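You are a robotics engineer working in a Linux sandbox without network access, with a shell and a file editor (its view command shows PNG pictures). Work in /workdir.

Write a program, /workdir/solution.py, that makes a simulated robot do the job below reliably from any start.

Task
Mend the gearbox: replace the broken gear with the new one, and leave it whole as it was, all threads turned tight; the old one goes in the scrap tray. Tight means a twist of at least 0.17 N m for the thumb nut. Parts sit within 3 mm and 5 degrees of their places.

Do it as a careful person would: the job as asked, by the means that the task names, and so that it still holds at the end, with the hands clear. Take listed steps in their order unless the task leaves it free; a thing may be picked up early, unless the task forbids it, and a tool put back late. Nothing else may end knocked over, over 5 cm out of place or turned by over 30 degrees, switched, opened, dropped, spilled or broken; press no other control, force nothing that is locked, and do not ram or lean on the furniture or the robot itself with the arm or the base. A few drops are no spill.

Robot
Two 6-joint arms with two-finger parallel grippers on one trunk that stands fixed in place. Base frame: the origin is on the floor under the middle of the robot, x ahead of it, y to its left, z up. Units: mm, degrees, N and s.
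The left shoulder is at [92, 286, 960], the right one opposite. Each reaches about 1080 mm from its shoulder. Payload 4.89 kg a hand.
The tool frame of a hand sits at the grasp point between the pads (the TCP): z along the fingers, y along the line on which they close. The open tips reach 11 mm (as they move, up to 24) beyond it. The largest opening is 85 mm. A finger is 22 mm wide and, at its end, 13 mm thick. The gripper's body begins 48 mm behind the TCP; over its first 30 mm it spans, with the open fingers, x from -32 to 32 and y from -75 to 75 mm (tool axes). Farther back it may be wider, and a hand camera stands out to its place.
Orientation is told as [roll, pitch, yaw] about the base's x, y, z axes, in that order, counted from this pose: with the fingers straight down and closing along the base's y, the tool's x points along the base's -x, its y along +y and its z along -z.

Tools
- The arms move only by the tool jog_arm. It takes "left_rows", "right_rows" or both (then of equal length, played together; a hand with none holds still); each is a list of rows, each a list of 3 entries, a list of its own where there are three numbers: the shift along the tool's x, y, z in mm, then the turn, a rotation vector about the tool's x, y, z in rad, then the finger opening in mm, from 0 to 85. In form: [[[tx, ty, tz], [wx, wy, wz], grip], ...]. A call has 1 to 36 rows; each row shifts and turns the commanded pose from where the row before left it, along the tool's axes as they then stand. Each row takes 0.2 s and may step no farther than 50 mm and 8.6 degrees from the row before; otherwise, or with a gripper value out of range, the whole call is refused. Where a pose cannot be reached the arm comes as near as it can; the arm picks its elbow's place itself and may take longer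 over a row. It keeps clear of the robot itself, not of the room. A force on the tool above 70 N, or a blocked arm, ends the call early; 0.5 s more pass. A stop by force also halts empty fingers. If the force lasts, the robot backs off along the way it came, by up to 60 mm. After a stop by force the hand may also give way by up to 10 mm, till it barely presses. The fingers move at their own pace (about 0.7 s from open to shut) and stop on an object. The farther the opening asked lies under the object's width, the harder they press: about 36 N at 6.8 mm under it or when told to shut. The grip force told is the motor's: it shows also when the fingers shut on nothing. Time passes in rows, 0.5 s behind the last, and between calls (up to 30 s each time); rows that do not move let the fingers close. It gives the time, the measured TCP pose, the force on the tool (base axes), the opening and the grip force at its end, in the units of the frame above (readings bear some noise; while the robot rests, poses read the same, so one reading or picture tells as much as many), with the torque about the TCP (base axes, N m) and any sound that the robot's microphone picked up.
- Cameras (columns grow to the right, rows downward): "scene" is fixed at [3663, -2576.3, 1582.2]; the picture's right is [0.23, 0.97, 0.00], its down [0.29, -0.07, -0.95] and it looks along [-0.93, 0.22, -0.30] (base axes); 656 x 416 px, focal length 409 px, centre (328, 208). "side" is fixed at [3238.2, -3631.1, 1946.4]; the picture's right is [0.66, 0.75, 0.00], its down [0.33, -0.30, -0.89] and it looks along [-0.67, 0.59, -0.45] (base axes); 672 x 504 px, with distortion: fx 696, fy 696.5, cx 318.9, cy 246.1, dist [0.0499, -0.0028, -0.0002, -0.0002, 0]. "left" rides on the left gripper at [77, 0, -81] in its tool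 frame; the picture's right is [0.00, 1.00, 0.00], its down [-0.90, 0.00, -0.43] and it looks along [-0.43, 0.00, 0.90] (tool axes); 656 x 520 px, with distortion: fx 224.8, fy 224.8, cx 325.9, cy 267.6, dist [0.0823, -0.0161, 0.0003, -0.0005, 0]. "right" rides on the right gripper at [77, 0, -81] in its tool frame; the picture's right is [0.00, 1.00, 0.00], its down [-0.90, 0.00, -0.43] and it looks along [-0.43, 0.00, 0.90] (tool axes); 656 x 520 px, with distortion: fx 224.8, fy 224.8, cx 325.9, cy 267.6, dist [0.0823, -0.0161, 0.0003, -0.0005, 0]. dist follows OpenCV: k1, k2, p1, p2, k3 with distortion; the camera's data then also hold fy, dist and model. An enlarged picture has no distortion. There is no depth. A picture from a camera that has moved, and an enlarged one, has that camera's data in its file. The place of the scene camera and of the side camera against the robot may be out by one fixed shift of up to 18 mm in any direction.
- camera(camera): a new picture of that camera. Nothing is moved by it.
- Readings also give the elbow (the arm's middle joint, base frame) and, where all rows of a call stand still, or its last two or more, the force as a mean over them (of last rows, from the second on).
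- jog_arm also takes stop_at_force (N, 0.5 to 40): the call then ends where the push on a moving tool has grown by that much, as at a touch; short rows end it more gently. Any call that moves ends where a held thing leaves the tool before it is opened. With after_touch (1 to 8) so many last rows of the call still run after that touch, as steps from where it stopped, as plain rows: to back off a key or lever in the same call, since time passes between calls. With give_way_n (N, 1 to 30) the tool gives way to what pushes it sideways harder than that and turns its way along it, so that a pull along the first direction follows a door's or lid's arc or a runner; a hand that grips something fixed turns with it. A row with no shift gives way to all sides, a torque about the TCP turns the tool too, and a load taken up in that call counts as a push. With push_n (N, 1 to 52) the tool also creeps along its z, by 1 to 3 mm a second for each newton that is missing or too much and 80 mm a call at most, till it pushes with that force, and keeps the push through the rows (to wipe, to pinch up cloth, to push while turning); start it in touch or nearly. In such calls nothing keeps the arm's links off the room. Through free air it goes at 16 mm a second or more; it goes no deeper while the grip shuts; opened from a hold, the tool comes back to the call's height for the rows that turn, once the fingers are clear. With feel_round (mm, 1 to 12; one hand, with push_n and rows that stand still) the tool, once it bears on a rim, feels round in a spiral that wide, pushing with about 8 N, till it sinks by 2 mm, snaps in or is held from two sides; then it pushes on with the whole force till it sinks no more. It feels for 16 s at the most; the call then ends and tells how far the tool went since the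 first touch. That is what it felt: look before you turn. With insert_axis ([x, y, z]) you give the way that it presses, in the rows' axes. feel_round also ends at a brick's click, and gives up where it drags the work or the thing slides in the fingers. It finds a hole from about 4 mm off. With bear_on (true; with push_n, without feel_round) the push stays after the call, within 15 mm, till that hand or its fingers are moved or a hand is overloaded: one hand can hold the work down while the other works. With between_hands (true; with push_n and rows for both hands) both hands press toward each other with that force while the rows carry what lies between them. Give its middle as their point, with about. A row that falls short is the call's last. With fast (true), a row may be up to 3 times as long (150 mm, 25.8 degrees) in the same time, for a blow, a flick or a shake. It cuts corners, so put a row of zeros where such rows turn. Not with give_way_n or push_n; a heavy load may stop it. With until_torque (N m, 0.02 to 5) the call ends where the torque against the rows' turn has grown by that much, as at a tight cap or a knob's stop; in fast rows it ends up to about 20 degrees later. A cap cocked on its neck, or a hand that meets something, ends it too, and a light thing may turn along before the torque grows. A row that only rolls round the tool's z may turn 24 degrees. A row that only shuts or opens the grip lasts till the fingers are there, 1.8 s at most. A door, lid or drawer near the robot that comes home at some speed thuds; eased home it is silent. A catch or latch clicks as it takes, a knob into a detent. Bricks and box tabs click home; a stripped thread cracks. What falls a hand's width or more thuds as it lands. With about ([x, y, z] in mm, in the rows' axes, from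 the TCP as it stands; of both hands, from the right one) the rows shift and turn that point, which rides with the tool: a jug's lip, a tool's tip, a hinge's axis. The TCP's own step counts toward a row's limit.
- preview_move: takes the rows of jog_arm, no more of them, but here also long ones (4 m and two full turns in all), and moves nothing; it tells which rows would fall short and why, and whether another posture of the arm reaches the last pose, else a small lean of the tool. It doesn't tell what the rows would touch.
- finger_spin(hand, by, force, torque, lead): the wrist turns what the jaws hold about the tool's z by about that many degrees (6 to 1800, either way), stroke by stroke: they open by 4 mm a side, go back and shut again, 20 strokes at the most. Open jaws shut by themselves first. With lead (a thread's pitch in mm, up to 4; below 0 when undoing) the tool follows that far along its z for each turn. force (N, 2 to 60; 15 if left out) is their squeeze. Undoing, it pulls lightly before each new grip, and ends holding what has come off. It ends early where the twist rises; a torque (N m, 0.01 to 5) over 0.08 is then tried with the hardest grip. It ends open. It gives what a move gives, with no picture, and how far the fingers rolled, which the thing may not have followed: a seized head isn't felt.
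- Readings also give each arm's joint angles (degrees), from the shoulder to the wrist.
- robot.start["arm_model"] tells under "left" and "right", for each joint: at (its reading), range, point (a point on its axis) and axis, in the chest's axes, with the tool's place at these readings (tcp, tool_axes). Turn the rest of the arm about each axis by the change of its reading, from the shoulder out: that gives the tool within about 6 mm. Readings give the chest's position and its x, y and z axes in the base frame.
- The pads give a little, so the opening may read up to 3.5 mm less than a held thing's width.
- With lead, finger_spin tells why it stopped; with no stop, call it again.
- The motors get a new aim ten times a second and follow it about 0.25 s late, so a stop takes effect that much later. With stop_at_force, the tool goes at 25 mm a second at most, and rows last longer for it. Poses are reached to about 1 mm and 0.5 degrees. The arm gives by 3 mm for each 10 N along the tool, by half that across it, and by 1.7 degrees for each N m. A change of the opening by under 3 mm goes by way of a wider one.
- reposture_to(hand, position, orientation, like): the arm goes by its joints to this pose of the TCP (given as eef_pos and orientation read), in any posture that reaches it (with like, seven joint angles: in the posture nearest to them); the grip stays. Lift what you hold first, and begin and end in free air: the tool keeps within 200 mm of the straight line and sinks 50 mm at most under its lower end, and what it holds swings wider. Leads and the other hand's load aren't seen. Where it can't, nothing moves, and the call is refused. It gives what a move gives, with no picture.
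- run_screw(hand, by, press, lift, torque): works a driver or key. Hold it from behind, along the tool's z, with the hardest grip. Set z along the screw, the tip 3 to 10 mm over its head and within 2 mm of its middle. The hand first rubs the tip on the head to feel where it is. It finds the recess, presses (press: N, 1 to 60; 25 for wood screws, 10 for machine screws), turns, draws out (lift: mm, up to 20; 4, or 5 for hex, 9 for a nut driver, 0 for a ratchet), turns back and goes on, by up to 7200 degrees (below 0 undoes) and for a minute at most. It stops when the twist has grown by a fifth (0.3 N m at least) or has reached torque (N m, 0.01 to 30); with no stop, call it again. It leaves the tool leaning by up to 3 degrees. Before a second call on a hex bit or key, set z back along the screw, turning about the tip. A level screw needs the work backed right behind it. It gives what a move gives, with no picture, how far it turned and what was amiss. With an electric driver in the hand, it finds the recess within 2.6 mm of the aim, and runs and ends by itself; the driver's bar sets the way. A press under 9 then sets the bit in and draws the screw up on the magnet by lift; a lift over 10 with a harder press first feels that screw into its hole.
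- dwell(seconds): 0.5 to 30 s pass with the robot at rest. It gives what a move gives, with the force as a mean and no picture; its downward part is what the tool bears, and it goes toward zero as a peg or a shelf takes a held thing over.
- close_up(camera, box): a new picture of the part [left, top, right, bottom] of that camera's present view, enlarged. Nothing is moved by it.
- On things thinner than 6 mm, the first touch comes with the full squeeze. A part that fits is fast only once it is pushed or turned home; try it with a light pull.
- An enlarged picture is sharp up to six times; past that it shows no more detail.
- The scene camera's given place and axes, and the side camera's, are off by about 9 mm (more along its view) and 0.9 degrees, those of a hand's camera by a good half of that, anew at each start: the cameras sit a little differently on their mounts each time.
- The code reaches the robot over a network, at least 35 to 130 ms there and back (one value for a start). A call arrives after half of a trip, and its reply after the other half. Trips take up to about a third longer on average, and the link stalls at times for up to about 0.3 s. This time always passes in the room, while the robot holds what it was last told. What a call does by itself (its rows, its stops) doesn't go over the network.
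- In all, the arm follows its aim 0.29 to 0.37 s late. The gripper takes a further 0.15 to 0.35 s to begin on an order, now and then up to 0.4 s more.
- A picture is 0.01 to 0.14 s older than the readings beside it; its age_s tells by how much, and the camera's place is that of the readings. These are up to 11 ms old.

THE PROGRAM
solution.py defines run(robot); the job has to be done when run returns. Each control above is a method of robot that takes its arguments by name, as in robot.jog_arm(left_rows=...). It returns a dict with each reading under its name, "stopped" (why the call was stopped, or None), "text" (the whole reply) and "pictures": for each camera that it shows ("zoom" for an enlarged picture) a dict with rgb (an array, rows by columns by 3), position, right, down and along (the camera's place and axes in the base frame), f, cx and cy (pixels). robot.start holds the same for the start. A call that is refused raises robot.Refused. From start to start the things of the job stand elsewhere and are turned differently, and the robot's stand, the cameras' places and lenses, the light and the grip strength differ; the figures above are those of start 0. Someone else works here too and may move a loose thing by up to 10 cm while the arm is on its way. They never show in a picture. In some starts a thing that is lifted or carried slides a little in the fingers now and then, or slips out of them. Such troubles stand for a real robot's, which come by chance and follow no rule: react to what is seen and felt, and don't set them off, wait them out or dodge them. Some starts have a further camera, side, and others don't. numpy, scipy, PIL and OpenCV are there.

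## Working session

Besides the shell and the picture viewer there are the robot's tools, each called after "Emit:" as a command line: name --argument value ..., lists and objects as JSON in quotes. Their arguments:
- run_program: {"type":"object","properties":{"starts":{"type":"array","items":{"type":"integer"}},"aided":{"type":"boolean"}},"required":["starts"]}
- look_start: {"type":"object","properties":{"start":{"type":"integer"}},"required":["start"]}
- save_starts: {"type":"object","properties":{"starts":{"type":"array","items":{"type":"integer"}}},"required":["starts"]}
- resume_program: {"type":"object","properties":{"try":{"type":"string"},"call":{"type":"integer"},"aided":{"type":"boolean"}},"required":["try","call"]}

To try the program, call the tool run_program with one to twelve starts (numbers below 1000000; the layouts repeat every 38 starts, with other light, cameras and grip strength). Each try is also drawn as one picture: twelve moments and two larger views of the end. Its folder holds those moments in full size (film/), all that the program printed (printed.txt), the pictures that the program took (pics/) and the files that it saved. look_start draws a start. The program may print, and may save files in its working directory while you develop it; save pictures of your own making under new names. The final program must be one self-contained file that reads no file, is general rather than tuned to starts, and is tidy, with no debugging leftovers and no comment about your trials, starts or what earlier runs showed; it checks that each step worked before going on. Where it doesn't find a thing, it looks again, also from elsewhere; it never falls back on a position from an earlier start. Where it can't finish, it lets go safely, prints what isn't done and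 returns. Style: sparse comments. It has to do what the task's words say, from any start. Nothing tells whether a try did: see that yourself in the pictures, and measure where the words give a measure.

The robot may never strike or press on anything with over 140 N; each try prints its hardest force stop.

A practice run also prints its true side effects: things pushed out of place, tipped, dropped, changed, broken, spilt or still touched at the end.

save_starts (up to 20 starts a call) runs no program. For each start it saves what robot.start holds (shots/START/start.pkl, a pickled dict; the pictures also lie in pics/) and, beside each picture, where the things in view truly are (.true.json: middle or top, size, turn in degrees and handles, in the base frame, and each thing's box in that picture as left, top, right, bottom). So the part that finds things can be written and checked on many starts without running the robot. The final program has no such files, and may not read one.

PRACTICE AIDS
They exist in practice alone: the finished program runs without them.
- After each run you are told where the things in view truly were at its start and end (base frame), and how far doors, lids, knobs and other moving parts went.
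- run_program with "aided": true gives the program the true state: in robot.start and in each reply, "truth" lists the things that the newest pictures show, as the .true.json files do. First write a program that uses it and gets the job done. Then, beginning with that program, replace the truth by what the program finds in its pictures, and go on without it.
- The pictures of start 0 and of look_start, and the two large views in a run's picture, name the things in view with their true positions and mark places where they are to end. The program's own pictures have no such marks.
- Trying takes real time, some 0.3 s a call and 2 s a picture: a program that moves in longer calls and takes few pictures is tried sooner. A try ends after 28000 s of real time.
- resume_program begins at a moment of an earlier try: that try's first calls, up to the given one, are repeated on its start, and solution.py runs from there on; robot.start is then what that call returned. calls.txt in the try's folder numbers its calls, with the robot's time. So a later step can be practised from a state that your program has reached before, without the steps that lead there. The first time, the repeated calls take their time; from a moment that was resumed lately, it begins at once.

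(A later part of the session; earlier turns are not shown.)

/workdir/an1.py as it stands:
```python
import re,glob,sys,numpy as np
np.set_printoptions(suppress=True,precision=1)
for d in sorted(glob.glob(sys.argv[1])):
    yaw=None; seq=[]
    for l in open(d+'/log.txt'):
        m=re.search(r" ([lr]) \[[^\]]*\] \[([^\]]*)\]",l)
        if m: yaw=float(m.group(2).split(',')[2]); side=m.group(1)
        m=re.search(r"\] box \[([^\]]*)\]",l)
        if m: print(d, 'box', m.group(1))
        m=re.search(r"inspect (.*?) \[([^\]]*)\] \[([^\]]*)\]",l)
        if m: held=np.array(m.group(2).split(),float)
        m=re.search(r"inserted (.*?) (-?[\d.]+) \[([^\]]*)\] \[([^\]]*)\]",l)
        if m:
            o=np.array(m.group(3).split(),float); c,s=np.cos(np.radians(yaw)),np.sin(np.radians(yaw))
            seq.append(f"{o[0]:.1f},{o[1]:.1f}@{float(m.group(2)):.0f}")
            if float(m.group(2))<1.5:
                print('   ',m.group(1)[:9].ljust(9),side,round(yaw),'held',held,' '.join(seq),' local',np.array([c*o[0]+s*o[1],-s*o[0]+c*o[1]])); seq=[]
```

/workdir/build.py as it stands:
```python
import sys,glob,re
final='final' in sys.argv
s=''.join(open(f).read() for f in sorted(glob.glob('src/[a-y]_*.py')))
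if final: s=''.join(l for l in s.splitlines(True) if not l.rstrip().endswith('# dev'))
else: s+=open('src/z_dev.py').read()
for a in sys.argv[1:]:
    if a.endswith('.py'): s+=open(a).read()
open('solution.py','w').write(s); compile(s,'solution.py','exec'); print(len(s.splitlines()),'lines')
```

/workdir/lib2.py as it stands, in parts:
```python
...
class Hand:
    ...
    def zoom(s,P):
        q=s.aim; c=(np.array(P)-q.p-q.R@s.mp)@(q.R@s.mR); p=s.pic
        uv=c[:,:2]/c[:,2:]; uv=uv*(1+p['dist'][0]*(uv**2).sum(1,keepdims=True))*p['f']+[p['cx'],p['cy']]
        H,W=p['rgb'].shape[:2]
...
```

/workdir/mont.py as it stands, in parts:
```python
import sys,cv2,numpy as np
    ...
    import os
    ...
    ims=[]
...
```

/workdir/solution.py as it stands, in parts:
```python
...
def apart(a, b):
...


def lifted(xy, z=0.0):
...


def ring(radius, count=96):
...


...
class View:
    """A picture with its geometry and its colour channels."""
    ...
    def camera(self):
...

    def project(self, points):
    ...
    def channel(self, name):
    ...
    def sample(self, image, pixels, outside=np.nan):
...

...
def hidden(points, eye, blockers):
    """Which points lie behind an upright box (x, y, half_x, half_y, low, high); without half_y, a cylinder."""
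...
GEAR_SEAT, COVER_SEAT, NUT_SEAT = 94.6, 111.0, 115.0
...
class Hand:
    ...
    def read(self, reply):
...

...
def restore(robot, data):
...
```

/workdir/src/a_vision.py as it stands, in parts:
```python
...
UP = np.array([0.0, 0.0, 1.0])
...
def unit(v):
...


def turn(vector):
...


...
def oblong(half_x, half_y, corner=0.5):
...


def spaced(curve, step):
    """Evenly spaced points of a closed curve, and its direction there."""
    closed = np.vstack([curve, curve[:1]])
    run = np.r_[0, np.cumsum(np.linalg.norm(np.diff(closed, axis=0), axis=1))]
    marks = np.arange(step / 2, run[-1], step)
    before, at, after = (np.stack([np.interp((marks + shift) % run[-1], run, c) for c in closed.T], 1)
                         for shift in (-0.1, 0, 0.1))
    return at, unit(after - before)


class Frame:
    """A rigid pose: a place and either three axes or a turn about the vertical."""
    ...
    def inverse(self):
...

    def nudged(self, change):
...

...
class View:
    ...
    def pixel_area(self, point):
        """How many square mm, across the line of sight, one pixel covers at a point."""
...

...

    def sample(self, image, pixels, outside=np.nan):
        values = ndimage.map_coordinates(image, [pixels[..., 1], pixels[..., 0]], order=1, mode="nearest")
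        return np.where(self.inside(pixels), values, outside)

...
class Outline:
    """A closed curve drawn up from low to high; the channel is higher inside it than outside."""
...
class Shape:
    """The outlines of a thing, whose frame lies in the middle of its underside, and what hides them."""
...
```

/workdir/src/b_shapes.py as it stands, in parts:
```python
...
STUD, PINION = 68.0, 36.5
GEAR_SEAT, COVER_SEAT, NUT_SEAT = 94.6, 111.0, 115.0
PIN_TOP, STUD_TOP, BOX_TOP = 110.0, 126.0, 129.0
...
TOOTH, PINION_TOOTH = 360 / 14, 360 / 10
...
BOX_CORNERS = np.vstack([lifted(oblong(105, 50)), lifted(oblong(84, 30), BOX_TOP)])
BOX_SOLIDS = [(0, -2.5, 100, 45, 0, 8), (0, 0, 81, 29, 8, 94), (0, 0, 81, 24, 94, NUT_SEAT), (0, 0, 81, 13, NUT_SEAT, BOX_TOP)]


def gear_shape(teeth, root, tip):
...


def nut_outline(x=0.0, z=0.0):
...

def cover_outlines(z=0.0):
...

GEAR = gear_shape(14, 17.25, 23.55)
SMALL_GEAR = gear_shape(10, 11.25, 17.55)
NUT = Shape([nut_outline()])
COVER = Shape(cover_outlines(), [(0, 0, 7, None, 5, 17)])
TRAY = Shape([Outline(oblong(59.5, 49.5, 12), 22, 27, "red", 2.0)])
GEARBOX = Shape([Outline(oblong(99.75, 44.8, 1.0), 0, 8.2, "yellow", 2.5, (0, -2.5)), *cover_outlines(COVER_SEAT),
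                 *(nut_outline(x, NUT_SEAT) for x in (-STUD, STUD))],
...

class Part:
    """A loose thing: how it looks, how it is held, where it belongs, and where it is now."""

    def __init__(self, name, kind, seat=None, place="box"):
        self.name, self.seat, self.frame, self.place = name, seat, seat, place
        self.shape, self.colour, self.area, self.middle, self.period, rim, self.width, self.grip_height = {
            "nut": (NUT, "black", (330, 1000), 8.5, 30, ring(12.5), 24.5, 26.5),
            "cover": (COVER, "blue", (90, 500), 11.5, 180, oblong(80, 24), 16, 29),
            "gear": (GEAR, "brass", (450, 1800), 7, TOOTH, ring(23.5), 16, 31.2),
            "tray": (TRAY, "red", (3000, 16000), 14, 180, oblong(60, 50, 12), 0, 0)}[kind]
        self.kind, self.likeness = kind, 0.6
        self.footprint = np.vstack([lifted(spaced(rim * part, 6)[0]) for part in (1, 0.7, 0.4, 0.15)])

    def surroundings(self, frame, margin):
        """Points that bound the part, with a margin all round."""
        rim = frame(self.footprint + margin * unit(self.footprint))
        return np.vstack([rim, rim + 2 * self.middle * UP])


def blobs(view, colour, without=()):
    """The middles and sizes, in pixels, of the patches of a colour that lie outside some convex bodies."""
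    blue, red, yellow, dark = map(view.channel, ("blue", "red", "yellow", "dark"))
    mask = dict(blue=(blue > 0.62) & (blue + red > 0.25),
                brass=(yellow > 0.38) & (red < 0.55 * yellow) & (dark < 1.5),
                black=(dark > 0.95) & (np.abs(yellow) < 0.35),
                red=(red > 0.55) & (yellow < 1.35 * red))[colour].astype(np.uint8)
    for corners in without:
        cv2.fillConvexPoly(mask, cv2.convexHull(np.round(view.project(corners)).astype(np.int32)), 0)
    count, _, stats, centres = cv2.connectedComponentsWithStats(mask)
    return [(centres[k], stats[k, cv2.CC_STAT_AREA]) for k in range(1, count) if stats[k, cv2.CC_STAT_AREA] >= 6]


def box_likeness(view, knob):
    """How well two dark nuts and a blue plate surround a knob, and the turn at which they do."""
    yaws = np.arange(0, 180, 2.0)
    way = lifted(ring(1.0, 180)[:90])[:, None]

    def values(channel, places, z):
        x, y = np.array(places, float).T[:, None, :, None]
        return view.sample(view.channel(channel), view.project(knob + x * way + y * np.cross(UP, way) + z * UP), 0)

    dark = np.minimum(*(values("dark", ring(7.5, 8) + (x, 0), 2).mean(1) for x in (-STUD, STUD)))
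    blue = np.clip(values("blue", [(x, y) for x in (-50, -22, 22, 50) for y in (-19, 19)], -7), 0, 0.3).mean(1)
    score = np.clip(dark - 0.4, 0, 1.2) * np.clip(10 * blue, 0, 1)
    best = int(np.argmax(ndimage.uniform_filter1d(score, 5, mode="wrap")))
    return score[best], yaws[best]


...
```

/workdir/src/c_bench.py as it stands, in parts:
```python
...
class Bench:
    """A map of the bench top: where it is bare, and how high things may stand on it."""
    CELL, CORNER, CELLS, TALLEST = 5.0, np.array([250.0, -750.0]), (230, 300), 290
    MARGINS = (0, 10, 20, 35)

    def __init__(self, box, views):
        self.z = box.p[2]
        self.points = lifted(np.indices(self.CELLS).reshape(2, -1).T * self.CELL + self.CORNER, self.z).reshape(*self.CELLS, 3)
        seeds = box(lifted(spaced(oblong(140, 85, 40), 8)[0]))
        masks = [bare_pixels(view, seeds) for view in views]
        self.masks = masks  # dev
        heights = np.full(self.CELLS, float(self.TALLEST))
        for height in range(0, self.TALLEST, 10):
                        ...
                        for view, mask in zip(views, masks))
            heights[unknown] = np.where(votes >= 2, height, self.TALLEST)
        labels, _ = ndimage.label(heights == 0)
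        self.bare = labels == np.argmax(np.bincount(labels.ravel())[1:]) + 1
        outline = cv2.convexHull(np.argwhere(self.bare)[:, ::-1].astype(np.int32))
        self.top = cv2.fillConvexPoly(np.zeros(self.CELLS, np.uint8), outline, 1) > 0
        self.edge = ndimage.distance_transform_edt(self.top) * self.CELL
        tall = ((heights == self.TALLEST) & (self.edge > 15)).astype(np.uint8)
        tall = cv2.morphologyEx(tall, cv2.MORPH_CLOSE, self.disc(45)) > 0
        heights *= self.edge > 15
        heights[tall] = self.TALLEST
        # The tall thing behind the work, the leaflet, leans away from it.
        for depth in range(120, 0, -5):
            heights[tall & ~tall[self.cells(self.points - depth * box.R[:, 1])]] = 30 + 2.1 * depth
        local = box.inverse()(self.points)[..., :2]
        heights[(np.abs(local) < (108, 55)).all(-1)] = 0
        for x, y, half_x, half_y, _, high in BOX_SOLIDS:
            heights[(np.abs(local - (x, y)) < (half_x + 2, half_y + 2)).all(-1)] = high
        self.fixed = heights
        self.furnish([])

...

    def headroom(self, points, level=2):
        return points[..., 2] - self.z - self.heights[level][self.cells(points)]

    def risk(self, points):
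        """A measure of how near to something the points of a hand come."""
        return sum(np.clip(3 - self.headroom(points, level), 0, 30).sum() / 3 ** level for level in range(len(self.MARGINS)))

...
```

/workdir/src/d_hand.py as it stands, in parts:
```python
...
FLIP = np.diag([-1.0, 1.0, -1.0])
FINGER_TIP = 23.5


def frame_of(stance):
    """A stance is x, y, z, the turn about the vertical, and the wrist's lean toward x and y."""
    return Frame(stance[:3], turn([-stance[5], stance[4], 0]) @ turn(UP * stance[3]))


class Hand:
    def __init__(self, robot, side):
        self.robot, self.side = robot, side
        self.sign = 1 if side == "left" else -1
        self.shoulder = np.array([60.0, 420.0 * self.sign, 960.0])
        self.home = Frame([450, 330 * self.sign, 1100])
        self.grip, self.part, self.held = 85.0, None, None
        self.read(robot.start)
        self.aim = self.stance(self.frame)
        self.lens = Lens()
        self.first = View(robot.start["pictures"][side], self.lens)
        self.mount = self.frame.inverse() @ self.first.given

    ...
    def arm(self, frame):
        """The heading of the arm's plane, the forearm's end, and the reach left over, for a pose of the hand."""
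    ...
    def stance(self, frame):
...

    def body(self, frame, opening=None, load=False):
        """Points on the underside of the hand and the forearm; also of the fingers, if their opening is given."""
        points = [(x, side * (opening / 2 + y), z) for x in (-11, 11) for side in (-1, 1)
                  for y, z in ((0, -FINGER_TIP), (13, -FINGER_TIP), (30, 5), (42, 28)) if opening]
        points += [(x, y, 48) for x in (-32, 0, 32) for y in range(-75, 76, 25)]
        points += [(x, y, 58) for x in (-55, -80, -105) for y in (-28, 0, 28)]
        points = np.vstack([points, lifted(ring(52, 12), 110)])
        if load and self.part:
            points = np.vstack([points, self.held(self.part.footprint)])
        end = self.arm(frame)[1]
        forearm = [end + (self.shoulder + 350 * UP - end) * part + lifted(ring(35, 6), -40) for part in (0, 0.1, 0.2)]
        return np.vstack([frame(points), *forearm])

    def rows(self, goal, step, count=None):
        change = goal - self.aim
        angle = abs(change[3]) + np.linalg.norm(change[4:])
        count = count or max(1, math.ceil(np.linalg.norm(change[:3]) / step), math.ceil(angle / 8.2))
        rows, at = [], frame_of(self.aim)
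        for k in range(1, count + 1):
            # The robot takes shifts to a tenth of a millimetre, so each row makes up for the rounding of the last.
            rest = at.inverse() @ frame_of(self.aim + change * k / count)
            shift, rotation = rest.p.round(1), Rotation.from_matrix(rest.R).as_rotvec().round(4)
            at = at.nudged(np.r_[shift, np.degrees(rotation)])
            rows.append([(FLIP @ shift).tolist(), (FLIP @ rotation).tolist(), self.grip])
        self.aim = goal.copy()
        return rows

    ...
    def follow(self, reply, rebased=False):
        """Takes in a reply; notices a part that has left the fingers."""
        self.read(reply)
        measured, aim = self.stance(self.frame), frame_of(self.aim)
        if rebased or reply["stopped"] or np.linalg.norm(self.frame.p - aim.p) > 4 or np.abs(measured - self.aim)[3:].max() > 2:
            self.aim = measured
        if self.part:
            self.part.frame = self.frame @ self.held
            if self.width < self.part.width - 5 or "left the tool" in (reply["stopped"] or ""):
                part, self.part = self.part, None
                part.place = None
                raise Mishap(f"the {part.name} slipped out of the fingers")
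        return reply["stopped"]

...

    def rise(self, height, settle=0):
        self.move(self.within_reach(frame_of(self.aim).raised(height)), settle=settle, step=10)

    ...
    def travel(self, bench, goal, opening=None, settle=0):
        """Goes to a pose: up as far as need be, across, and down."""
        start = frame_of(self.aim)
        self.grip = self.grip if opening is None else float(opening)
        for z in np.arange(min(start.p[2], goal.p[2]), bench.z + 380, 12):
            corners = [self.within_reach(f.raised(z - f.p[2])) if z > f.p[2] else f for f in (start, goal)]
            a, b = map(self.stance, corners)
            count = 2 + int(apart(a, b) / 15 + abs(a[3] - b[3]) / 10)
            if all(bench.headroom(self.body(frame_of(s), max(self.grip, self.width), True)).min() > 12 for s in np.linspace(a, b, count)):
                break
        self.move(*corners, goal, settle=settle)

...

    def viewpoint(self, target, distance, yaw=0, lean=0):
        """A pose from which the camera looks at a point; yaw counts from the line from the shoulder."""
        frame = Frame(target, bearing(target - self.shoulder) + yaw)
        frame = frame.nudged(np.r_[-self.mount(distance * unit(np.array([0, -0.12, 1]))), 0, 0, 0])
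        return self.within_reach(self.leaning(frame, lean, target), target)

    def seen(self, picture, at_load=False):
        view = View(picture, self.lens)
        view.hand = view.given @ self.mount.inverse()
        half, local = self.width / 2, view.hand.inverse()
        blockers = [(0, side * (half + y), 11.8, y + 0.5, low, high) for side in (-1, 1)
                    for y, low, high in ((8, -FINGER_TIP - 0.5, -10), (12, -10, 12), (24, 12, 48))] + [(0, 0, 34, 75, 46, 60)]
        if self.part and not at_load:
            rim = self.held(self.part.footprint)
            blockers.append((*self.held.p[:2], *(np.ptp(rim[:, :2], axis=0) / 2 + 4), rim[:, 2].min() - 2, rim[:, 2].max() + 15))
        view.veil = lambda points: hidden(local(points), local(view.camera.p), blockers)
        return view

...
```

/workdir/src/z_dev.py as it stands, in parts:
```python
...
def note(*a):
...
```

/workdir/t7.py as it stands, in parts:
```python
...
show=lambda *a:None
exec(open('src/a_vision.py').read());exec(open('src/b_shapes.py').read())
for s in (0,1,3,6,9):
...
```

```bash
cd /workdir && python build.py >/dev/null && head -3 runs/016_start4/truth.txt | cut -c1-400; cat > col1.py <<'E'
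import sys,re,glob,json,cv2,numpy as np
exec(open('solution.py').read())
from PIL import Image
def pic(path):
    d=json.load(open(path[:-4]+'.json')); d['rgb']=np.array(Image.open(path).convert('RGB')); return d
for r in sorted(glob.glob('runs/016_start*')):
    job,_=restore(None,open(r+'/state1.pkl','rb').read())
    log=open(r+'/log.txt').read().split('\n')
    truth={int(re.match(r'\[(\d+)\]',l).group(1)):l for l in open(r+'/truth.txt')}
    out=[]
    for key,name in (('locate scrap tray','broken gear'),('locate new gear','new gear'),('pinion','small'),('locate cover','gear cover'),('locate thumb','thumb nut')):
        k=[int(re.match(r'\[(\d+)\]',l).group(1)) for l in log if key in l][0]
        side=[l for l in log if l.startswith(f'[{k}]') and 'close_up' in l][0]
        hand=job.hands['right' in side.split('{')[1][:20]]
        v=View(pic(f'{r}/pics/{k:03d}_zoom.png'),hand.lens)
        if name=='small': pts=job.box(lifted(ring(10,40)+(36.5,0),GEAR_SEAT+6))
        else:
            c=[np.array(eval(m)) for m in re.findall(name+r' (\[[^\]]*\])',truth[k])]
            c=min(c,key=lambda p:apart(p,v.camera.p))
            pts=c+lifted(ring(14 if 'nut' not in name else 8,40),-1.5 if 'nut' not in name else 6)
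        pts=pts[~hidden(pts,v.camera.p,[])]
        vals=[np.nanmedian(v.sample(v.channel(ch),v.project(pts))) for ch in ('yellow','red','dark')]
        out.append(f"{name[:5]} "+' '.join(f'{x:5.2f}' for x in vals))
    print(r[-7:],' | '.join(out))
E
python col1.py
```

```text
[31] new gear [846.0, -198.0, 747.0] -118.0 0; gear cover [840.0, -50.0, 860.0] -90.0 0; thumb nut [840.0, 18.0, 862.0] -90.0 0; thumb nut [840.0, -118.0, 862.0] -90.0 0; broken gear [840.0, -50.0, 842.0] -90.0 0; scrap tray [903.0, 176.0, 754.0] -82.0 0
[32] new gear [846.0, -198.0, 747.0] -118.0 0; gear cover [840.0, -50.0, 860.0] -90.0 0; thumb nut [840.0, 18.0, 862.0] -90.0 0; thumb nut [840.0, -118.0, 862.0] -90.0 0; broken gear [840.0, -50.0, 842.0] -90.0 0; scrap tray [903.0, 176.0, 754.0] -82.0 0
[45] new gear [846.0, -198.0, 747.0] -118.0 0; gear cover [840.0, -50.0, 860.0] -90.0 0; thumb nut [744.0, 91.0, 821.0] -106.0 1; thumb nut [840.0, -118.0, 862.0] -90.0 0; broken gear [840.0, -50.0, 842.0] -90.0 0; scrap tray [903.0, 176.0, 754.0] -82.0 0Traceback (most recent call last):
  File "/workdir/col1.py", line 15, in <module>
    v=View(pic(f'{r}/pics/{k:03d}_zoom.png'),hand.lens)
           ~~~^^^^^^^^^^^^^^^^^^^^^^^^^^^^^^
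  File "/workdir/col1.py", line 5, in pic
    d=json.load(open(path[:-4]+'.json')); d['rgb']=np.array(Image.open(path).convert('RGB')); return d
                ~~~~^^^^^^^^^^^^^^^^^^^
FileNotFoundError: [Errno 2] No such file or directory: 'runs/016_start0/pics/087_zoom.json'
```

```bash
cd /workdir && ls runs/016_start0/pics | grep zoom.png | tr '\n' ' '; grep close_up runs/016_start0/log.txt | cut -d']' -f1 | tr '\n' ' '; head -12 runs/016_start0/calls.txt | cut -c1-150
```

```text
007_zoom.png 010_zoom.png 013_zoom.png 017_zoom.png 019_zoom.png 026_zoom.png 028_zoom.png 032_zoom.png 035_zoom.png 038_zoom.png 057_zoom.png 077_zoom.png 091_zoom.png 105_zoom.png 112_zoom.png 114_zoom.png 123_zoom.png 126_zoom.png 128_zoom.png 135_zoom.png 143_zoom.png 149_zoom.png 155_zoom.png 157_zoom.png 163_zoom.png 170_zoom.png 173_zoom.png 179_zoom.png 197_zoom.png 199_zoom.png 205_zoom.png 222_zoom.png [6 [8 [11 [14 [16 [21 [23 [26 [29 [31 [45 [61 [74 [87 [94 [96 [104 [107 [109 [116 [123 [129 [134 [136 [142 [149 [151 [157 [171 [173 [179 [193 1 2.1 s jog_arm
2 2.2 s camera
3 2.4 s camera
4 5.6 s jog_arm
5 7.7 s jog_arm
6 7.8 s close_up
7 11.9 s jog_arm
8 12.0 s close_up
9 12.1 s camera
10 15.6 s jog_arm
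11 15.7 s close_up
12 15.9 s camera
```

```bash
cd /workdir && python - <<'E'
s=open('col1.py').read()
s=s.replace("    out=[]\n","    out=[]\n    Z=dict(zip([int(re.match(r'\\[(\\d+)\\]',l).group(1)) for l in log if ' close_up ' in l],sorted(glob.glob(r+'/pics/*zoom.png'))))\n")
s=s.replace("pic(f'{r}/pics/{k:03d}_zoom.png')","pic(Z[k])")
open('col1.py','w').write(s)
E
python col1.py
```

```text
_start0 broke  0.16  0.10  1.10 | new g  0.53  0.19  0.33 | small  0.42  0.15  0.84 | gear  -0.17 -0.11  0.50 | thumb -0.05 -0.02  1.47
_start1 broke  0.15  0.09  1.19 | new g  0.53  0.19  0.19 | small  0.42  0.15  0.80 | gear  -0.18 -0.11  0.22 | thumb -0.02  0.00  1.37
start10 broke  0.11  0.06  1.14 | new g  0.54  0.18  0.34 | small  0.41  0.14  0.81 | gear  -0.17 -0.10  0.49 | thumb -0.03 -0.01  1.46
start11 broke  0.09  0.08  1.57 | new g  0.56  0.19  0.62 | small  0.43  0.15  0.83 | gear  -0.16 -0.10  0.63 | thumb -0.02 -0.00  1.23
start12 broke  0.17  0.12  1.32 | new g  0.55  0.19  0.33 | small  0.41  0.15  0.71 | gear  -0.16 -0.10  0.67 | thumb -0.04 -0.01  1.16
start15 broke  0.08  0.08  0.97 | new g  0.56  0.20  0.47 | small  0.41  0.15  0.71 | gear  -0.16 -0.09  0.60 | thumb -0.02  0.00  1.46
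_start2 broke  0.13  0.13  1.19 | new g  0.54  0.19  0.48 | small  0.41  0.15  0.79 | gear  -0.16 -0.10  0.57 | thumb   nan   nan   nan
_start3 broke  0.22  0.11  0.84 | new g  0.56  0.19  0.41 | small  0.46  0.17  0.83 | gear  -0.13 -0.08  0.69 | thumb -0.00  0.00  1.17
_start4 broke  0.12  0.09  0.95 | new g  0.53  0.18  0.24 | small  0.43  0.16  0.84 | gear  -0.15 -0.09  0.56 | thumb -0.02  0.01  1.36
_start5 broke  0.20  0.10  1.33 | new g  0.52  0.18  0.35 | small  0.41  0.15  0.73 | gear  -0.17 -0.10  0.69 | thumb   nan   nan   nan
_start8 broke  0.13  0.08  1.24 | new g  0.54  0.19  0.35 | small  0.40  0.15  0.79 | gear  -0.17 -0.10  0.52 | thumb -0.06 -0.01  1.21
_start9 broke  0.07  0.06  1.12 | new g  0.52  0.18  0.32 | small  0.40  0.14  0.68 | gear  -0.17 -0.11  0.58 | thumb -0.05 -0.03  1.16/workdir/col1.py:23: RuntimeWarning: All-NaN slice encountered
  vals=[np.nanmedian(v.sample(v.channel(ch),v.project(pts))) for ch in ('yellow','red','dark')]
```

```bash
cd /workdir && python mont.py v/m1.png 3 0.7 runs/016_start0/pics/105_zoom.png runs/016_start0/pics/112_zoom.png runs/016_start0/pics/114_zoom.png runs/016_start0/pics/155_zoom.png runs/016_start0/pics/157_zoom.png runs/016_start0/pics/173_zoom.png
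```

```text
(no output)
```

View /workdir/v/m1.png

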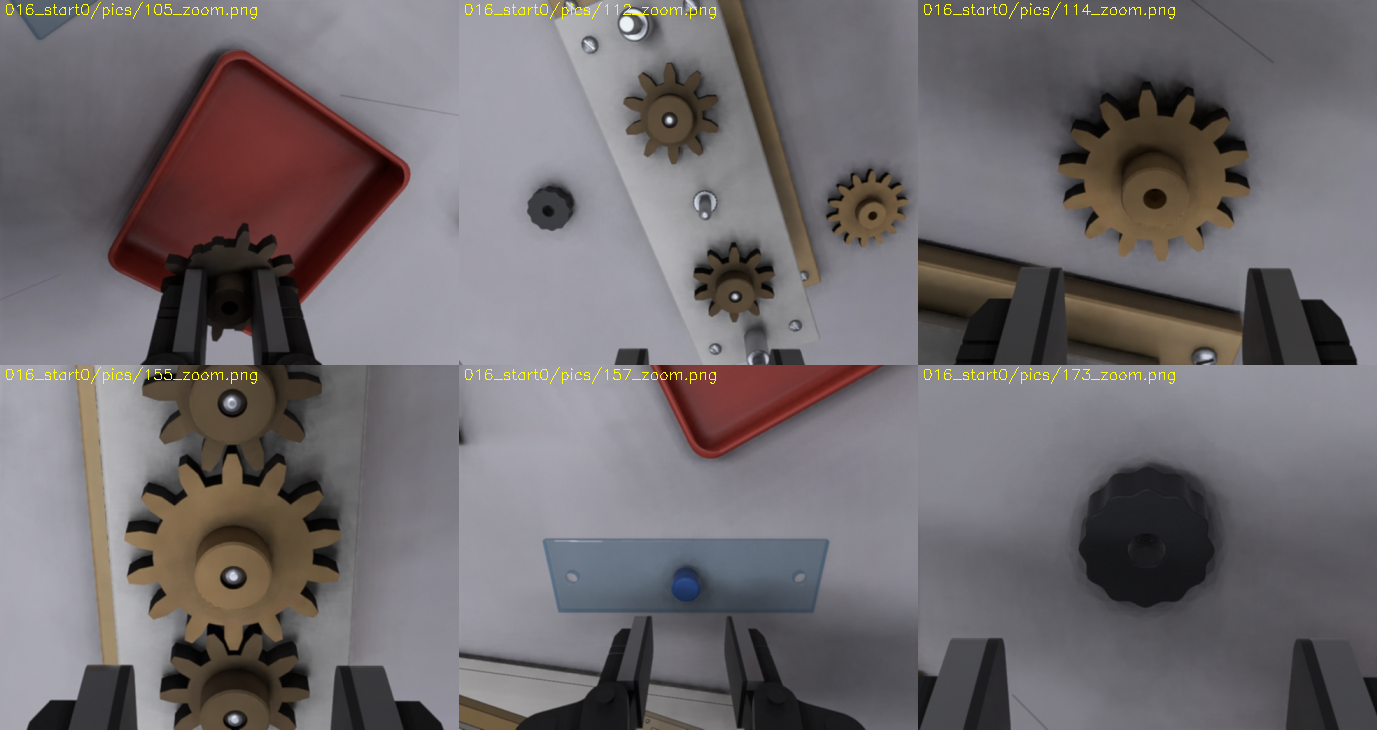

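```bash
cd /workdir && cp -r src src_016 && python - <<'E'
import re
def sub(path, old, new, count=1):
    s=open(path).read(); assert s.count(old)>=1, (path, old[:60]); open(path,'w').write(s.replace(old,new,count))

# ---------------- vision
sub('src/a_vision.py','''def spaced(curve, step):''','''def prism(curve, low, high, at=(0, 0)):
    return np.vstack([lifted(curve + at, low), lifted(curve + at, high)])


def paint(image, pixels, value):
    """Fills the convex hull of some points of an image."""
    return cv2.fillConvexPoly(image, cv2.convexHull(np.round(pixels * 16).astype(np.int32)), value, shift=4)


def disc(radius):
    return cv2.getStructuringElement(cv2.MORPH_ELLIPSE, (2 * round(radius) + 1,) * 2)


def spaced(curve, step):''')
sub('src/a_vision.py','''    def sample(self, image, pixels, outside=np.nan):''','''    def mask(self, *colours):
        blue, red, yellow, dark = map(self.channel, ("blue", "red", "yellow", "dark"))
        masks = dict(blue=(blue > 0.62) & (blue + red > 0.25),
                     tinted=blue - red > 0.13,
                     brass=(yellow > 0.38) & (red < 0.55 * yellow) & (dark < 1.5),
                     black=(dark > 0.95) & (np.abs(yellow) < 0.35) & (red < 0.3),
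                     dull=((dark > 0.95) | (dark > 0.45) & (yellow > 0.1)) & (np.abs(yellow) < 0.38) & (red < 0.3),
                     red=(red > 0.55) & (yellow < 1.35 * red))
        return np.any([masks[colour] for colour in colours], 0).astype(np.uint8)

    def sample(self, image, pixels, outside=np.nan):''')
open('src/a_vision.py','a').write('''

# ---- Finding the pose of a fallen thing from its silhouettes

class Silhouette:
    """A picture's votes for and against a thing, redrawn as seen when looking straight at a point."""
    SIZE = 140

    def __init__(self, view, votes, centre, radius):
        along, distance = unit(centre - view.camera.p), np.linalg.norm(centre - view.camera.p)
        right = unit(np.cross(view.camera.R[:, 1], along))
        eye = Frame(view.camera.p, np.c_[right, np.cross(along, right), along])
        self.to_eye, self.focal = eye.inverse(), distance * self.SIZE / (2 * radius)
        rays = lifted((np.indices((self.SIZE,) * 2).T.reshape(-1, 2) - self.SIZE / 2) / self.focal, 1)
        self.votes = view.sample(votes, view.project(eye(distance * rays)), 0).reshape(self.SIZE, -1)
        self.view, self.spots = view, view.project(eye(distance * rays))  # dev

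    def draw(self, solids):
        canvas = np.zeros(self.votes.shape, np.uint8)
        for local in map(self.to_eye, solids):
            paint(canvas, local[:, :2] / local[:, 2:] * self.focal + self.SIZE / 2, 1)
        return canvas

    def score(self, solids):
        return self.votes[self.draw(solids) > 0].sum()

    def agreement(self, solids):
        """From 0 to 1: how well the votes for the thing fill its silhouette and end there."""
        inside = self.draw(solids)
        within, around = self.votes[inside > 0], self.votes[cv2.dilate(inside, disc(6)) > cv2.dilate(inside, disc(2))]
        return ((within > 0).sum() / max((within != 0).sum(), 0.3 * within.size, 1)
                * (1 - (around > 0).sum() / max((around != 0).sum(), 1)))


def match_silhouettes(silhouettes, solids, anchor, centre, upright):
    """The pose, upright or overturned, with its anchor near the centre, that fills the silhouettes best; and its score."""
    random = np.random.default_rng(0)
    turns = Rotation.from_quat(random.normal(size=(1600, 4))).as_matrix()
    poses, best = [Frame(centre, R) for R in turns if (R[2, 2] > 0) == upright], []
    for spread in 0.72 ** np.arange(9):
        scored = [(sum(s.score([pose(solid - anchor) for solid in solids]) for s in silhouettes), pose) for pose in poses]
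        best = sorted(best + scored, key=lambda entry: -entry[0])[:2 + int(14 * spread)]
        changes = random.normal(size=(200, 6)) * spread * (2.5, 2.5, 2.5, 10, 10, 10) * random.uniform(0.3, 1, (200, 1))
        poses = [best[k % len(best)][1].nudged(change) for k, change in enumerate(changes)]
    return best[0][1] @ Frame(-anchor), best[0][0]
''')

# ---------------- shapes
sub('src/b_shapes.py','''BOX_SOLIDS = [(0, -2.5, 100, 45, 0, 8), (0, 0, 81, 29, 8, 94), (0, 0, 81, 24, 94, NUT_SEAT), (0, 0, 81, 13, NUT_SEAT, BOX_TOP)]
''','''BASE, STAND, PLATE = prism(oblong(102, 47), 0, 8, (0, -2.5)), prism(oblong(83, 31), 8, 94), lifted(oblong(80, 28), 94)
WORKS = [prism(ring(radius, 16), 94, high, (side * x, 0)) for side in (-1, 1)
         for x, radius, high in ((STUD, 7, STUD_TOP), (PINION, 18.5, 101), (PINION, 9, PIN_TOP), (0, 4, PIN_TOP))]
''')
s=open('src/b_shapes.py').read()
a=s.index('GEAR = gear_shape(14'); b=s.index('GEARBOX = Shape')
s=s[:a]+'SMALL_GEAR = gear_shape(10, 11.25, 17.55)\n'+s[b:]
a=s.index('class Part:'); b=s.index('def box_likeness')
s=s[:a]+'''class Part:
    """A loose thing. Its place is "box", "hand", "bench" (upright on it), "tray", "astray", or None while unknown.

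    Held squarely it is width wide, with the hand grip_height over its underside. Astray it is taken by one of its
    grips: a point between the pads, the width there, the steps round its axis, and the level the fingers stay above.
    """
    likeness, notch = 0.6, 0

    def __init__(self, seat, place="box"):
        self.seat, self.frame, self.place, self.missed = seat, seat, place, []
        self.footprint = np.vstack([lifted(spaced(self.rim * share, 6)[0]) for share in (1, 0.7, 0.4, 0.15)])
        self.hull = np.vstack([*self.solids, self.footprint + self.solids[0][0, 2] * UP])
        self.radius = np.linalg.norm(self.rim, axis=1).max()

    def surroundings(self, frame, margin):
        """Points that bound the part, with a margin all round."""
        rim = frame(self.footprint + margin * unit(self.footprint))
        return np.vstack([rim, rim + 2 * self.middle * UP])

    def bottom(self, frame):
        return frame(self.hull)[:, 2].min()


class Nut(Part):
    name, colours, area = "thumb nut", ("black",), (230, 1000)
    shape, rim, middle, period = Shape([nut_outline()]), ring(12.5), 8.4, 30
    solids = [prism(ring(12, 16), 3.8, 13), prism(ring(7.5, 12), 0, 3.8)]
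    width, grip_height, grips = 24.5, 26.5, [((0, 0, 8.4), 24.5, 30, -math.inf)]


class Cover(Part):
    name, colours, area = "cover", ("blue", "tinted"), (90, 500)
    shape, rim, middle, period = Shape(cover_outlines(), [(0, 0, 7, None, 5, 17)]), oblong(80, 24), 11.5, 180
    solids = [prism(oblong(79.5, 23.5)[::9], 0, 4), prism(ring(7.5, 12), 4, 18)]
    width, grip_height = 16, 29
    grips = [((0, 0, 13), 16, 30, 5), *(((x, 0, 2), 48, 180, -math.inf) for x in (-45, 45))]


class Gear(Part):
    name, colours, area, notch = "new gear", ("brass", "black"), (200, 1900), 11
    shape, rim, middle, period = gear_shape(14, 17.25, 23.55), ring(23.5), 5, TOOTH
    solids = [prism(ring(22, 20), 0, 6), prism(ring(8, 12), 6, 15)]
    width, grip_height, grips = 16, 31.2, [((0, 0, 12), 16, 30, 7), ((0, 0, 3), 46, 30, -math.inf)]


class BrokenGear(Gear):
    name, colours, area, likeness = "broken gear", ("dull",), (300, 2100), 0.35


class Tray(Part):
    name, colours, area = "scrap tray", ("red",), (3000, 16000)
    rim, middle, period, floor = oblong(60, 50, 12), 14, 180, 4
    shape = Shape([Outline(oblong(59.5, 49.5, 12), 22, 27, "red", 2.0)])
    solids = [prism(rim, 0, floor), *(prism(oblong(*half), 0, 28, at) for side in (-1, 1)
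                                      for half, at in (((2, 48), (58 * side, 0)), ((58, 2), (0, 48 * side))))]

    def holds(self, point):
        return bool((np.abs(self.frame.inverse()(point) - 14 * UP) < (56, 46, 18)).all())


def blobs(view, colour, without=()):
    """The middles and sizes, in pixels, of the patches of a colour that lie outside some convex bodies."""
    mask = view.mask(colour)
    for solid in without:
        paint(mask, view.project(solid), 0)
    count, _, stats, centres = cv2.connectedComponentsWithStats(mask)
    return [(centres[k], stats[k, cv2.CC_STAT_AREA]) for k in range(1, count) if stats[k, cv2.CC_STAT_AREA] >= 6]


def fallen_poses(views, unclear, part, places):
    """The upright and the overturned pose, with their scores, of a part whose middle lies at one of the places."""
    scales = [1 / math.sqrt(view.pixel_area(places.mean(0))) for view in views]
    support = np.array([view.sample(cv2.GaussianBlur(view.mask(part.colours[0]) * (1.0 - veil), (0, 0), 5 * scale), view.project(places), 0)
                        for view, veil, scale in zip(views, unclear, scales)])
    best = np.sqrt(support).sum(0).argmax()
    note("anchor", part.name, places[best], support[:, best])  # dev
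    if np.median(support[:, best]) < 0.2:
        return []
    silhouettes = []
    for view, veil, scale in zip(views, unclear, scales):
        mask = cv2.morphologyEx(view.mask(*part.colours) * (1 - veil), cv2.MORPH_OPEN, disc(0.6 * scale))
        mask = cv2.morphologyEx(mask, cv2.MORPH_CLOSE, disc((2 + part.notch / 3) * scale))
        silhouettes.append(Silhouette(view, (2.0 * mask - 1) * (1 - veil), places[best], part.radius + 18))
    found = []
    for upright in (True, False):
        frame, score = match_silhouettes(silhouettes, part.solids, part.middle * UP, places[best], upright)
        solids = [frame(solid) for solid in part.solids]
        agreement = np.mean([s.agreement(solids) for s in silhouettes])
        show_silhouettes(silhouettes, solids, frame, score, agreement)  # dev
        if agreement > 0.65:
            found.append((frame, score / sum(s.draw(solids).sum() for s in silhouettes) if False else score))
    return found


'''+s[b:]
s=s.replace("found.append((frame, score / sum(s.draw(solids).sum() for s in silhouettes) if False else score))","found.append((frame, score))")
s=s.replace("prism(oblong(79.5, 23.5)[::9], 0, 4)","prism(oblong(80, 24)[4::9], 0, 4)")
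open('src/b_shapes.py','w').write(s)

# ---------------- bench
sub('src/c_bench.py','''    MARGINS = (0, 10, 20, 35)
''','''    MARGINS, WEIGHTS = (0, 10, 20, 35), (6, 0.7, 0.12, 0.04)
''')
sub('src/c_bench.py','cv2.MORPH_CLOSE, self.disc(45))','cv2.MORPH_CLOSE, disc(45 / self.CELL))')
s=open('src/c_bench.py').read()
a=s.index('        local = box.inverse()(self.points)'); b=s.index('    def headroom')
s=s[:a]+'''        heights[self.under(box(lifted(oblong(108, 55))))] = 0
        self.fixed = self.stamp(heights, [box(solid) for solid in (BASE, STAND, *WORKS)])
        self.furnish([])

    def cells(self, points):
        cells = np.round((np.asarray(points)[..., :2] - self.CORNER) / self.CELL).astype(int)
        return tuple(np.moveaxis(np.clip(cells, 0, np.array(self.CELLS) - 1), -1, 0))

    def under(self, solid):
        return paint(np.zeros(self.CELLS, np.uint8), (solid[:, 1::-1] - self.CORNER[::-1]) / self.CELL, 1) > 0

    def stamp(self, heights, solids):
        for solid in solids:
            heights = np.maximum(heights, self.under(solid) * (solid[:, 2].max() - self.z))
        return heights

    def forget(self, part):
        """Takes a loose thing out of the fixed map."""
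        self.fixed[self.under(part.surroundings(part.frame, 16)) & (self.fixed < 60)] = 0

    def furnish(self, parts):
        """Brings the loose parts into the map as they lie now."""
        loose = self.stamp(np.zeros(self.CELLS), [part.frame(solid) for part in parts for solid in part.solids])
        self.heights = [cv2.dilate(np.maximum(self.fixed, loose), disc(margin / self.CELL)) for margin in self.MARGINS]
        self.room = ndimage.distance_transform_edt(self.bare & (loose == 0)) * self.CELL

'''+s[b:]
s=s.replace('''        return sum(np.clip(3 - self.headroom(points, level), 0, 30).sum() / 3 ** level for level in range(len(self.MARGINS)))''',
'''        return sum(weight * np.clip(1 - self.headroom(points, level), 0, 30).sum() for level, weight in enumerate(self.WEIGHTS))''')
open('src/c_bench.py','w').write(s)

# ---------------- hand
sub('src/d_hand.py','''FINGER_TIP = 23.5
''','''FINGER_TIP = 23.5
PALM = np.vstack([[(x, y, 48) for x in (-32, 0, 32) for y in range(-75, 76, 25)],
                  [(x, y, z) for x, z in ((-57, 60), (-82, 72), (-96, 95), (62, 72)) for y in (-20, 0, 20)],
                  *(lifted(ring(46, 8), z) for z in (110, 200, 290))])


def pad_tips(width):
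    """The four corners of the pads' ends; the fingers draw back as they open."""
    reach = math.sqrt(57 ** 2 - (width / 2 - 6.3) ** 2) - 33
    return np.array([(x, y, -reach) for x in (-11, 11) for y in (-width / 2, width / 2)])


def fingers(width, opening):
    """Points on the underside of the fingers as they close from an opening to a width."""
    return np.vstack([pad_tips(width), pad_tips(opening), pad_tips(opening) * (1, 1 + 26 / max(opening, 1), 1),
                      [(x, side * (opening / 2 + y), z) for x in (-20, 20) for side in (-1, 1) for y, z in ((30, 5), (40, 28))]])
''')
s=open('src/d_hand.py').read()
a=s.index('    def body(self'); b=s.index('    def rows(')
s=s[:a]+'''    def body(self, frame, *more):
        """Points on the underside of the hand and the forearm, and further points that ride with the hand."""
        end = self.arm(frame)[1]
        forearm = [end + (self.shoulder + 350 * UP - end) * share + lifted(ring(35, 6), -40) for share in (0, 0.1, 0.2)]
        return np.vstack([frame(np.vstack([PALM, *more])), *forearm])

    def front(self):
        """The fingers and what they hold."""
        opening = max(self.grip, self.width)
        return np.vstack([fingers(min(self.width, opening), opening), *([self.held(self.part.hull)] if self.part else [])])

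    def resting(self, leans):
        """The pose over a floor, of those that lean so, that sets the held part down most upright; and how far it then falls."""
        options = []
        for lean in leans:
            pose = Frame([0, 0, 0], turn([0, lean, 0]))
            load = pose @ self.held
            bottom = self.part.bottom(load)
            floor = min(bottom, pose(pad_tips(self.width))[:, 2].min() - 0.5, pose(PALM)[:, 2].min() - 7)
            origin = Frame([*load(self.part.middle * UP)[:2], floor], load.yaw)
            options.append((load.tilt + 3 * (bottom - floor), origin.inverse() @ pose, bottom - floor))
        return min(options, key=lambda option: option[0])[1:]

'''+s[b:]
s=s.replace("self.grip, self.part, self.held = 85.0, None, None","self.grip, self.part, self.held, self.span, self.square = 85.0, None, None, 0.0, False")
s=s.replace('''        measured, aim = self.stance(self.frame), frame_of(self.aim)
        if rebased or reply["stopped"] or np.linalg.norm(self.frame.p - aim.p) > 4 or np.abs(measured - self.aim)[3:].max() > 2:
            self.aim = measured
''','''        measured = self.stance(self.frame)
        if rebased or np.abs(measured - self.aim)[3:].max() > 2:
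            self.aim = measured
        elif reply["stopped"] or np.linalg.norm(self.frame.p - self.aim[:3]) > 4:
            self.aim[:3] = self.frame.p
''')
s=s.replace("if self.width < self.part.width - 5 or","if self.width < 0.7 * self.span or")
s=s.replace('''self.body(frame_of(s), max(self.grip, self.width), True)).min()''','''self.body(frame_of(s), self.front())).min()''')
s=s.replace('''    def viewpoint(self, target, distance, yaw=0, lean=0):''','''    def viewpoint(self, target, distance, yaw=0, lean=0, aside=0):''').replace("np.array([0, -0.12, 1])","np.array([aside, -0.12, 1])")
s=s.replace("rim = self.held(self.part.footprint)\n            blockers.append((*self.held.p[:2], *(np.ptp(rim[:, :2], axis=0) / 2 + 4), rim[:, 2].min() - 2, rim[:, 2].max() + 15))",
"load = self.held(self.part.hull)\n            low, high = load.min(0), load.max(0)\n            blockers.append((*(low + high)[:2] / 2, *(high - low)[:2] / 2 + 4, low[2] - 2, high[2]))")
s=s.replace('''    def rise(self, height, settle=0):''','''    def at(self, frame, tolerance):
        rest = frame.inverse() @ self.frame
        return np.linalg.norm(rest.p) < tolerance and Rotation.from_matrix(rest.R).magnitude() < math.radians(4)

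    def rise(self, height, settle=0):''')
open('src/d_hand.py','w').write(s)
E
python an1.py 'runs/016_start*' | head -70
```

```text
runs/016_start0 box 850.47 138.92 740.01
    new gear  l -1 held [ -0.5  -1.1 -31.3] -0.5,-0.1@1  local [-0.5 -0.2]
    cover     l 90 held [  1.4  -1.1 -30.1] -0.2,-0.6@15 -0.1,-0.7@15 0.3,1.1@-0  local [ 1.1 -0.4]
    thumb nut l 1 held [  1.5  -1.  -25.6] -2.6,-3.2@6 -2.7,-3.0@5 -0.6,-0.2@0  local [-0.6 -0.2]
    thumb nut l -14 held [  1.7  -1.1 -26.4] 1.1,-1.5@5 0.8,-1.5@5 -1.2,-0.2@0  local [-1.2 -0.5]
runs/016_start1 box 839.16 -50.03 739.3 
    new gear  r 78 held [ -0.   -0.2 -30.6] 0.8,-1.2@1  local [-1.  -1.1]
    cover     r 0 held [ -1.8  -0.2 -30.3] 2.3,-0.9@15 2.3,-0.8@15 0.9,-3.1@8 0.2,-0.1@0  local [ 0.2 -0.1]
    thumb nut l -15 held [  0.4   0.3 -28.8] -1.8,3.3@5 -1.3,3.3@5 -0.5,0.8@0  local [-0.7  0.6]
    thumb nut r 13 held [ -3.1  -0.3 -24.4] -3.6,-0.1@6 -3.5,-0.1@6 -0.2,-0.9@0  local [-0.4 -0.9]
runs/016_start10 box 789.88 -99.64 739.25
    new gear  r 90 held [  0.1   0.6 -31.3] -0.4,-0.7@0  local [-0.7  0.4]
    cover     r 0 held [  1.9   0.7 -29.6] -0.3,-0.6@-0  local [-0.3 -0.6]
    thumb nut r 13 held [  0.2   0.8 -26.4] -1.8,-3.8@5 -2.1,-4.0@5 -0.6,-0.2@-0  local [-0.6 -0.1]
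    thumb nut r 13 held [ -0.3   0.7 -26.3] -0.8,-0.8@3 -0.8,-0.0@-0  local [-0.7  0.1]
runs/016_start11 box 789.71 -99.89 739.25
    new gear  r 95 held [ -0.2  -0.3 -33.7] 0.2,-0.6@1  local [-0.6 -0.1]
    cover     r 0 held [  0.6  -0.1 -29.7] 0.4,0.3@0  local [0.4 0.3]
    thumb nut r 14 held [  0.5  -0.1 -25.6] -2.7,-2.2@5 -2.7,-2.0@5 -0.6,-1.0@-0  local [-0.9 -0.8]
    thumb nut r -2 held [ -0.6  -0.  -25.9] -0.5,-0.9@0  local [-0.4 -0.9]
runs/016_start12 box 789.97  49.63 739.44
    new gear  r 85 held [  0.8  -0.3 -30.2] 0.5,0.6@1  local [ 0.6 -0.4]
    cover     l 0 held [  1.2  -1.1 -29.4] -0.1,-0.1@0  local [-0.1 -0.1]
    thumb nut l -14 held [  1.3  -0.8 -26.5] -1.8,-0.4@4 -1.1,-0.4@0  local [-1.  -0.7]
    thumb nut r 13 held [ -0.4  -0.1 -25.1] -0.5,-0.3@1  local [-0.6 -0.2]
runs/016_start15 box 840.94  -0.38 739.54
    new gear  l -97 held [ -0.5  -0.7 -30.5] -1.1,0.2@13 -1.6,-0.3@1  local [ 0.4 -1.5]
    cover     r 0 held [ -1.1   0.2 -30.4] -0.1,-0.3@0  local [-0.1 -0.3]
    thumb nut l -14 held [ -1.8  -0.7 -26.5] -0.9,-0.9@1  local [-0.6 -1.1]
    thumb nut r 28 held [  0.4   0.1 -26.1] -0.8,0.5@1  local [-0.5  0.9]
runs/016_start2 box 840.53  -0.42 739.77
    new gear  l -79 held [  0.4  -0.7 -32.8] -1.1,0.3@1  local [-0.5 -1. ]
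    cover     r 0 held [  0.5   0.  -30.1] 0.9,-0.4@0  local [ 0.9 -0.4]
    thumb nut l -9 held [  1.8  -0.5 -27.5] -3.6,-0.3@5 -4.0,-0.2@5 -1.2,-0.8@0  local [-1.1 -1. ]
    thumb nut r 30 held [  1.9   0.2 -24.9] -1.6,-4.3@5 -1.8,-4.6@5 -0.8,-0.2@0  local [-0.8  0.2]
runs/016_start3 box 838.98 -50.89 739.5 
    new gear  r 98 held [  0.7  -0.5 -30.3] -0.9,1.0@16 -0.8,0.8@16 0.5,-0.6@11 2.3,-0.2@1  local [-0.5 -2.3]
    cover     r 0 held [ -1.3  -0.7 -29.4] 0.5,-0.7@0  local [ 0.5 -0.7]
    thumb nut l -30 held [ -0.9  -0.5 -25.8] 0.2,4.1@6 -0.0,4.2@5 -0.8,1.0@0  local [-1.2  0.5]
    thumb nut r 13 held [ -1.4  -0.5 -25.7] 0.1,-0.2@0  local [ 0.  -0.3]
runs/016_start4 box 839.7  -50.66 739.55
    new gear  r 82 held [  0.7   0.1 -31.5] 0.3,0.2@0  local [ 0.2 -0.3]
    cover     r 0 held [ -0.3   0.2 -29.6] -0.2,0.0@-0  local [-0.2  0. ]
    thumb nut l -29 held [ -0.3  -0.2 -25.2] -3.7,-0.1@6 -3.7,-0.2@6 -0.9,0.6@1  local [-1.1  0.1]
    thumb nut r 13 held [  1.6   0.2 -26. ] -2.8,-1.1@5 -2.7,-1.1@5 -0.3,0.1@-0  local [-0.3  0.1]
runs/016_start5 box 789.25  -0.8  739.71
    new gear  r 85 held [  1.6  -0.7 -32.3] 1.3,-0.0@1  local [ 0.1 -1.3]
    cover     l 0 held [  0.8  -0.7 -29.7] 0.0,0.1@0  local [0.  0.1]
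    thumb nut l -15 held [  1.1  -0.7 -28.8] -1.2,0.4@-4  local [-1.3  0.1]
    thumb nut l -40 held [ -0.5  -0.7 -32.1] -0.7,1.0@-3  local [-1.2  0.3]
    thumb nut l -30 held [  0.2  -0.7 -30.2] -1.0,0.5@1  local [-1.1 -0.1]
runs/016_start8 box 789.34 -99.58 739.42
    new gear  r 83 held [ -0.2   0.3 -32. ] 0.4,-1.4@0  local [-1.3 -0.6]
    cover     r 0 held [ -0.1   0.3 -29.6] -0.6,-0.3@-0  local [-0.6 -0.3]
    thumb nut l -19 held [  0.5   0.7 -26.7] -3.7,-0.9@5 -3.8,-1.0@5 -0.7,0.1@-0  local [-0.7 -0.1]
    thumb nut r 13 held [  0.2   0.1 -26.5] -0.6,-0.5@-0  local [-0.7 -0.4]
runs/016_start9 box 840.36 100.71 739.57
    new gear  l -98 held [  3.1   0.3 -30.5] -0.2,-0.6@1  local [ 0.6 -0.2]
    cover     l 0 held [ -0.    0.3 -30.1] 0.8,0.0@0  local [0.8 0. ]
    thumb nut l 1 held [  1.1   0.3 -25.7] 0.2,-0.2@4 -0.6,-0.3@0  local [-0.6 -0.3]
    thumb nut l -28 held [ -0.3   0.3 -26.2] -0.4,-0.4@1  local [-0.2 -0.6]
```

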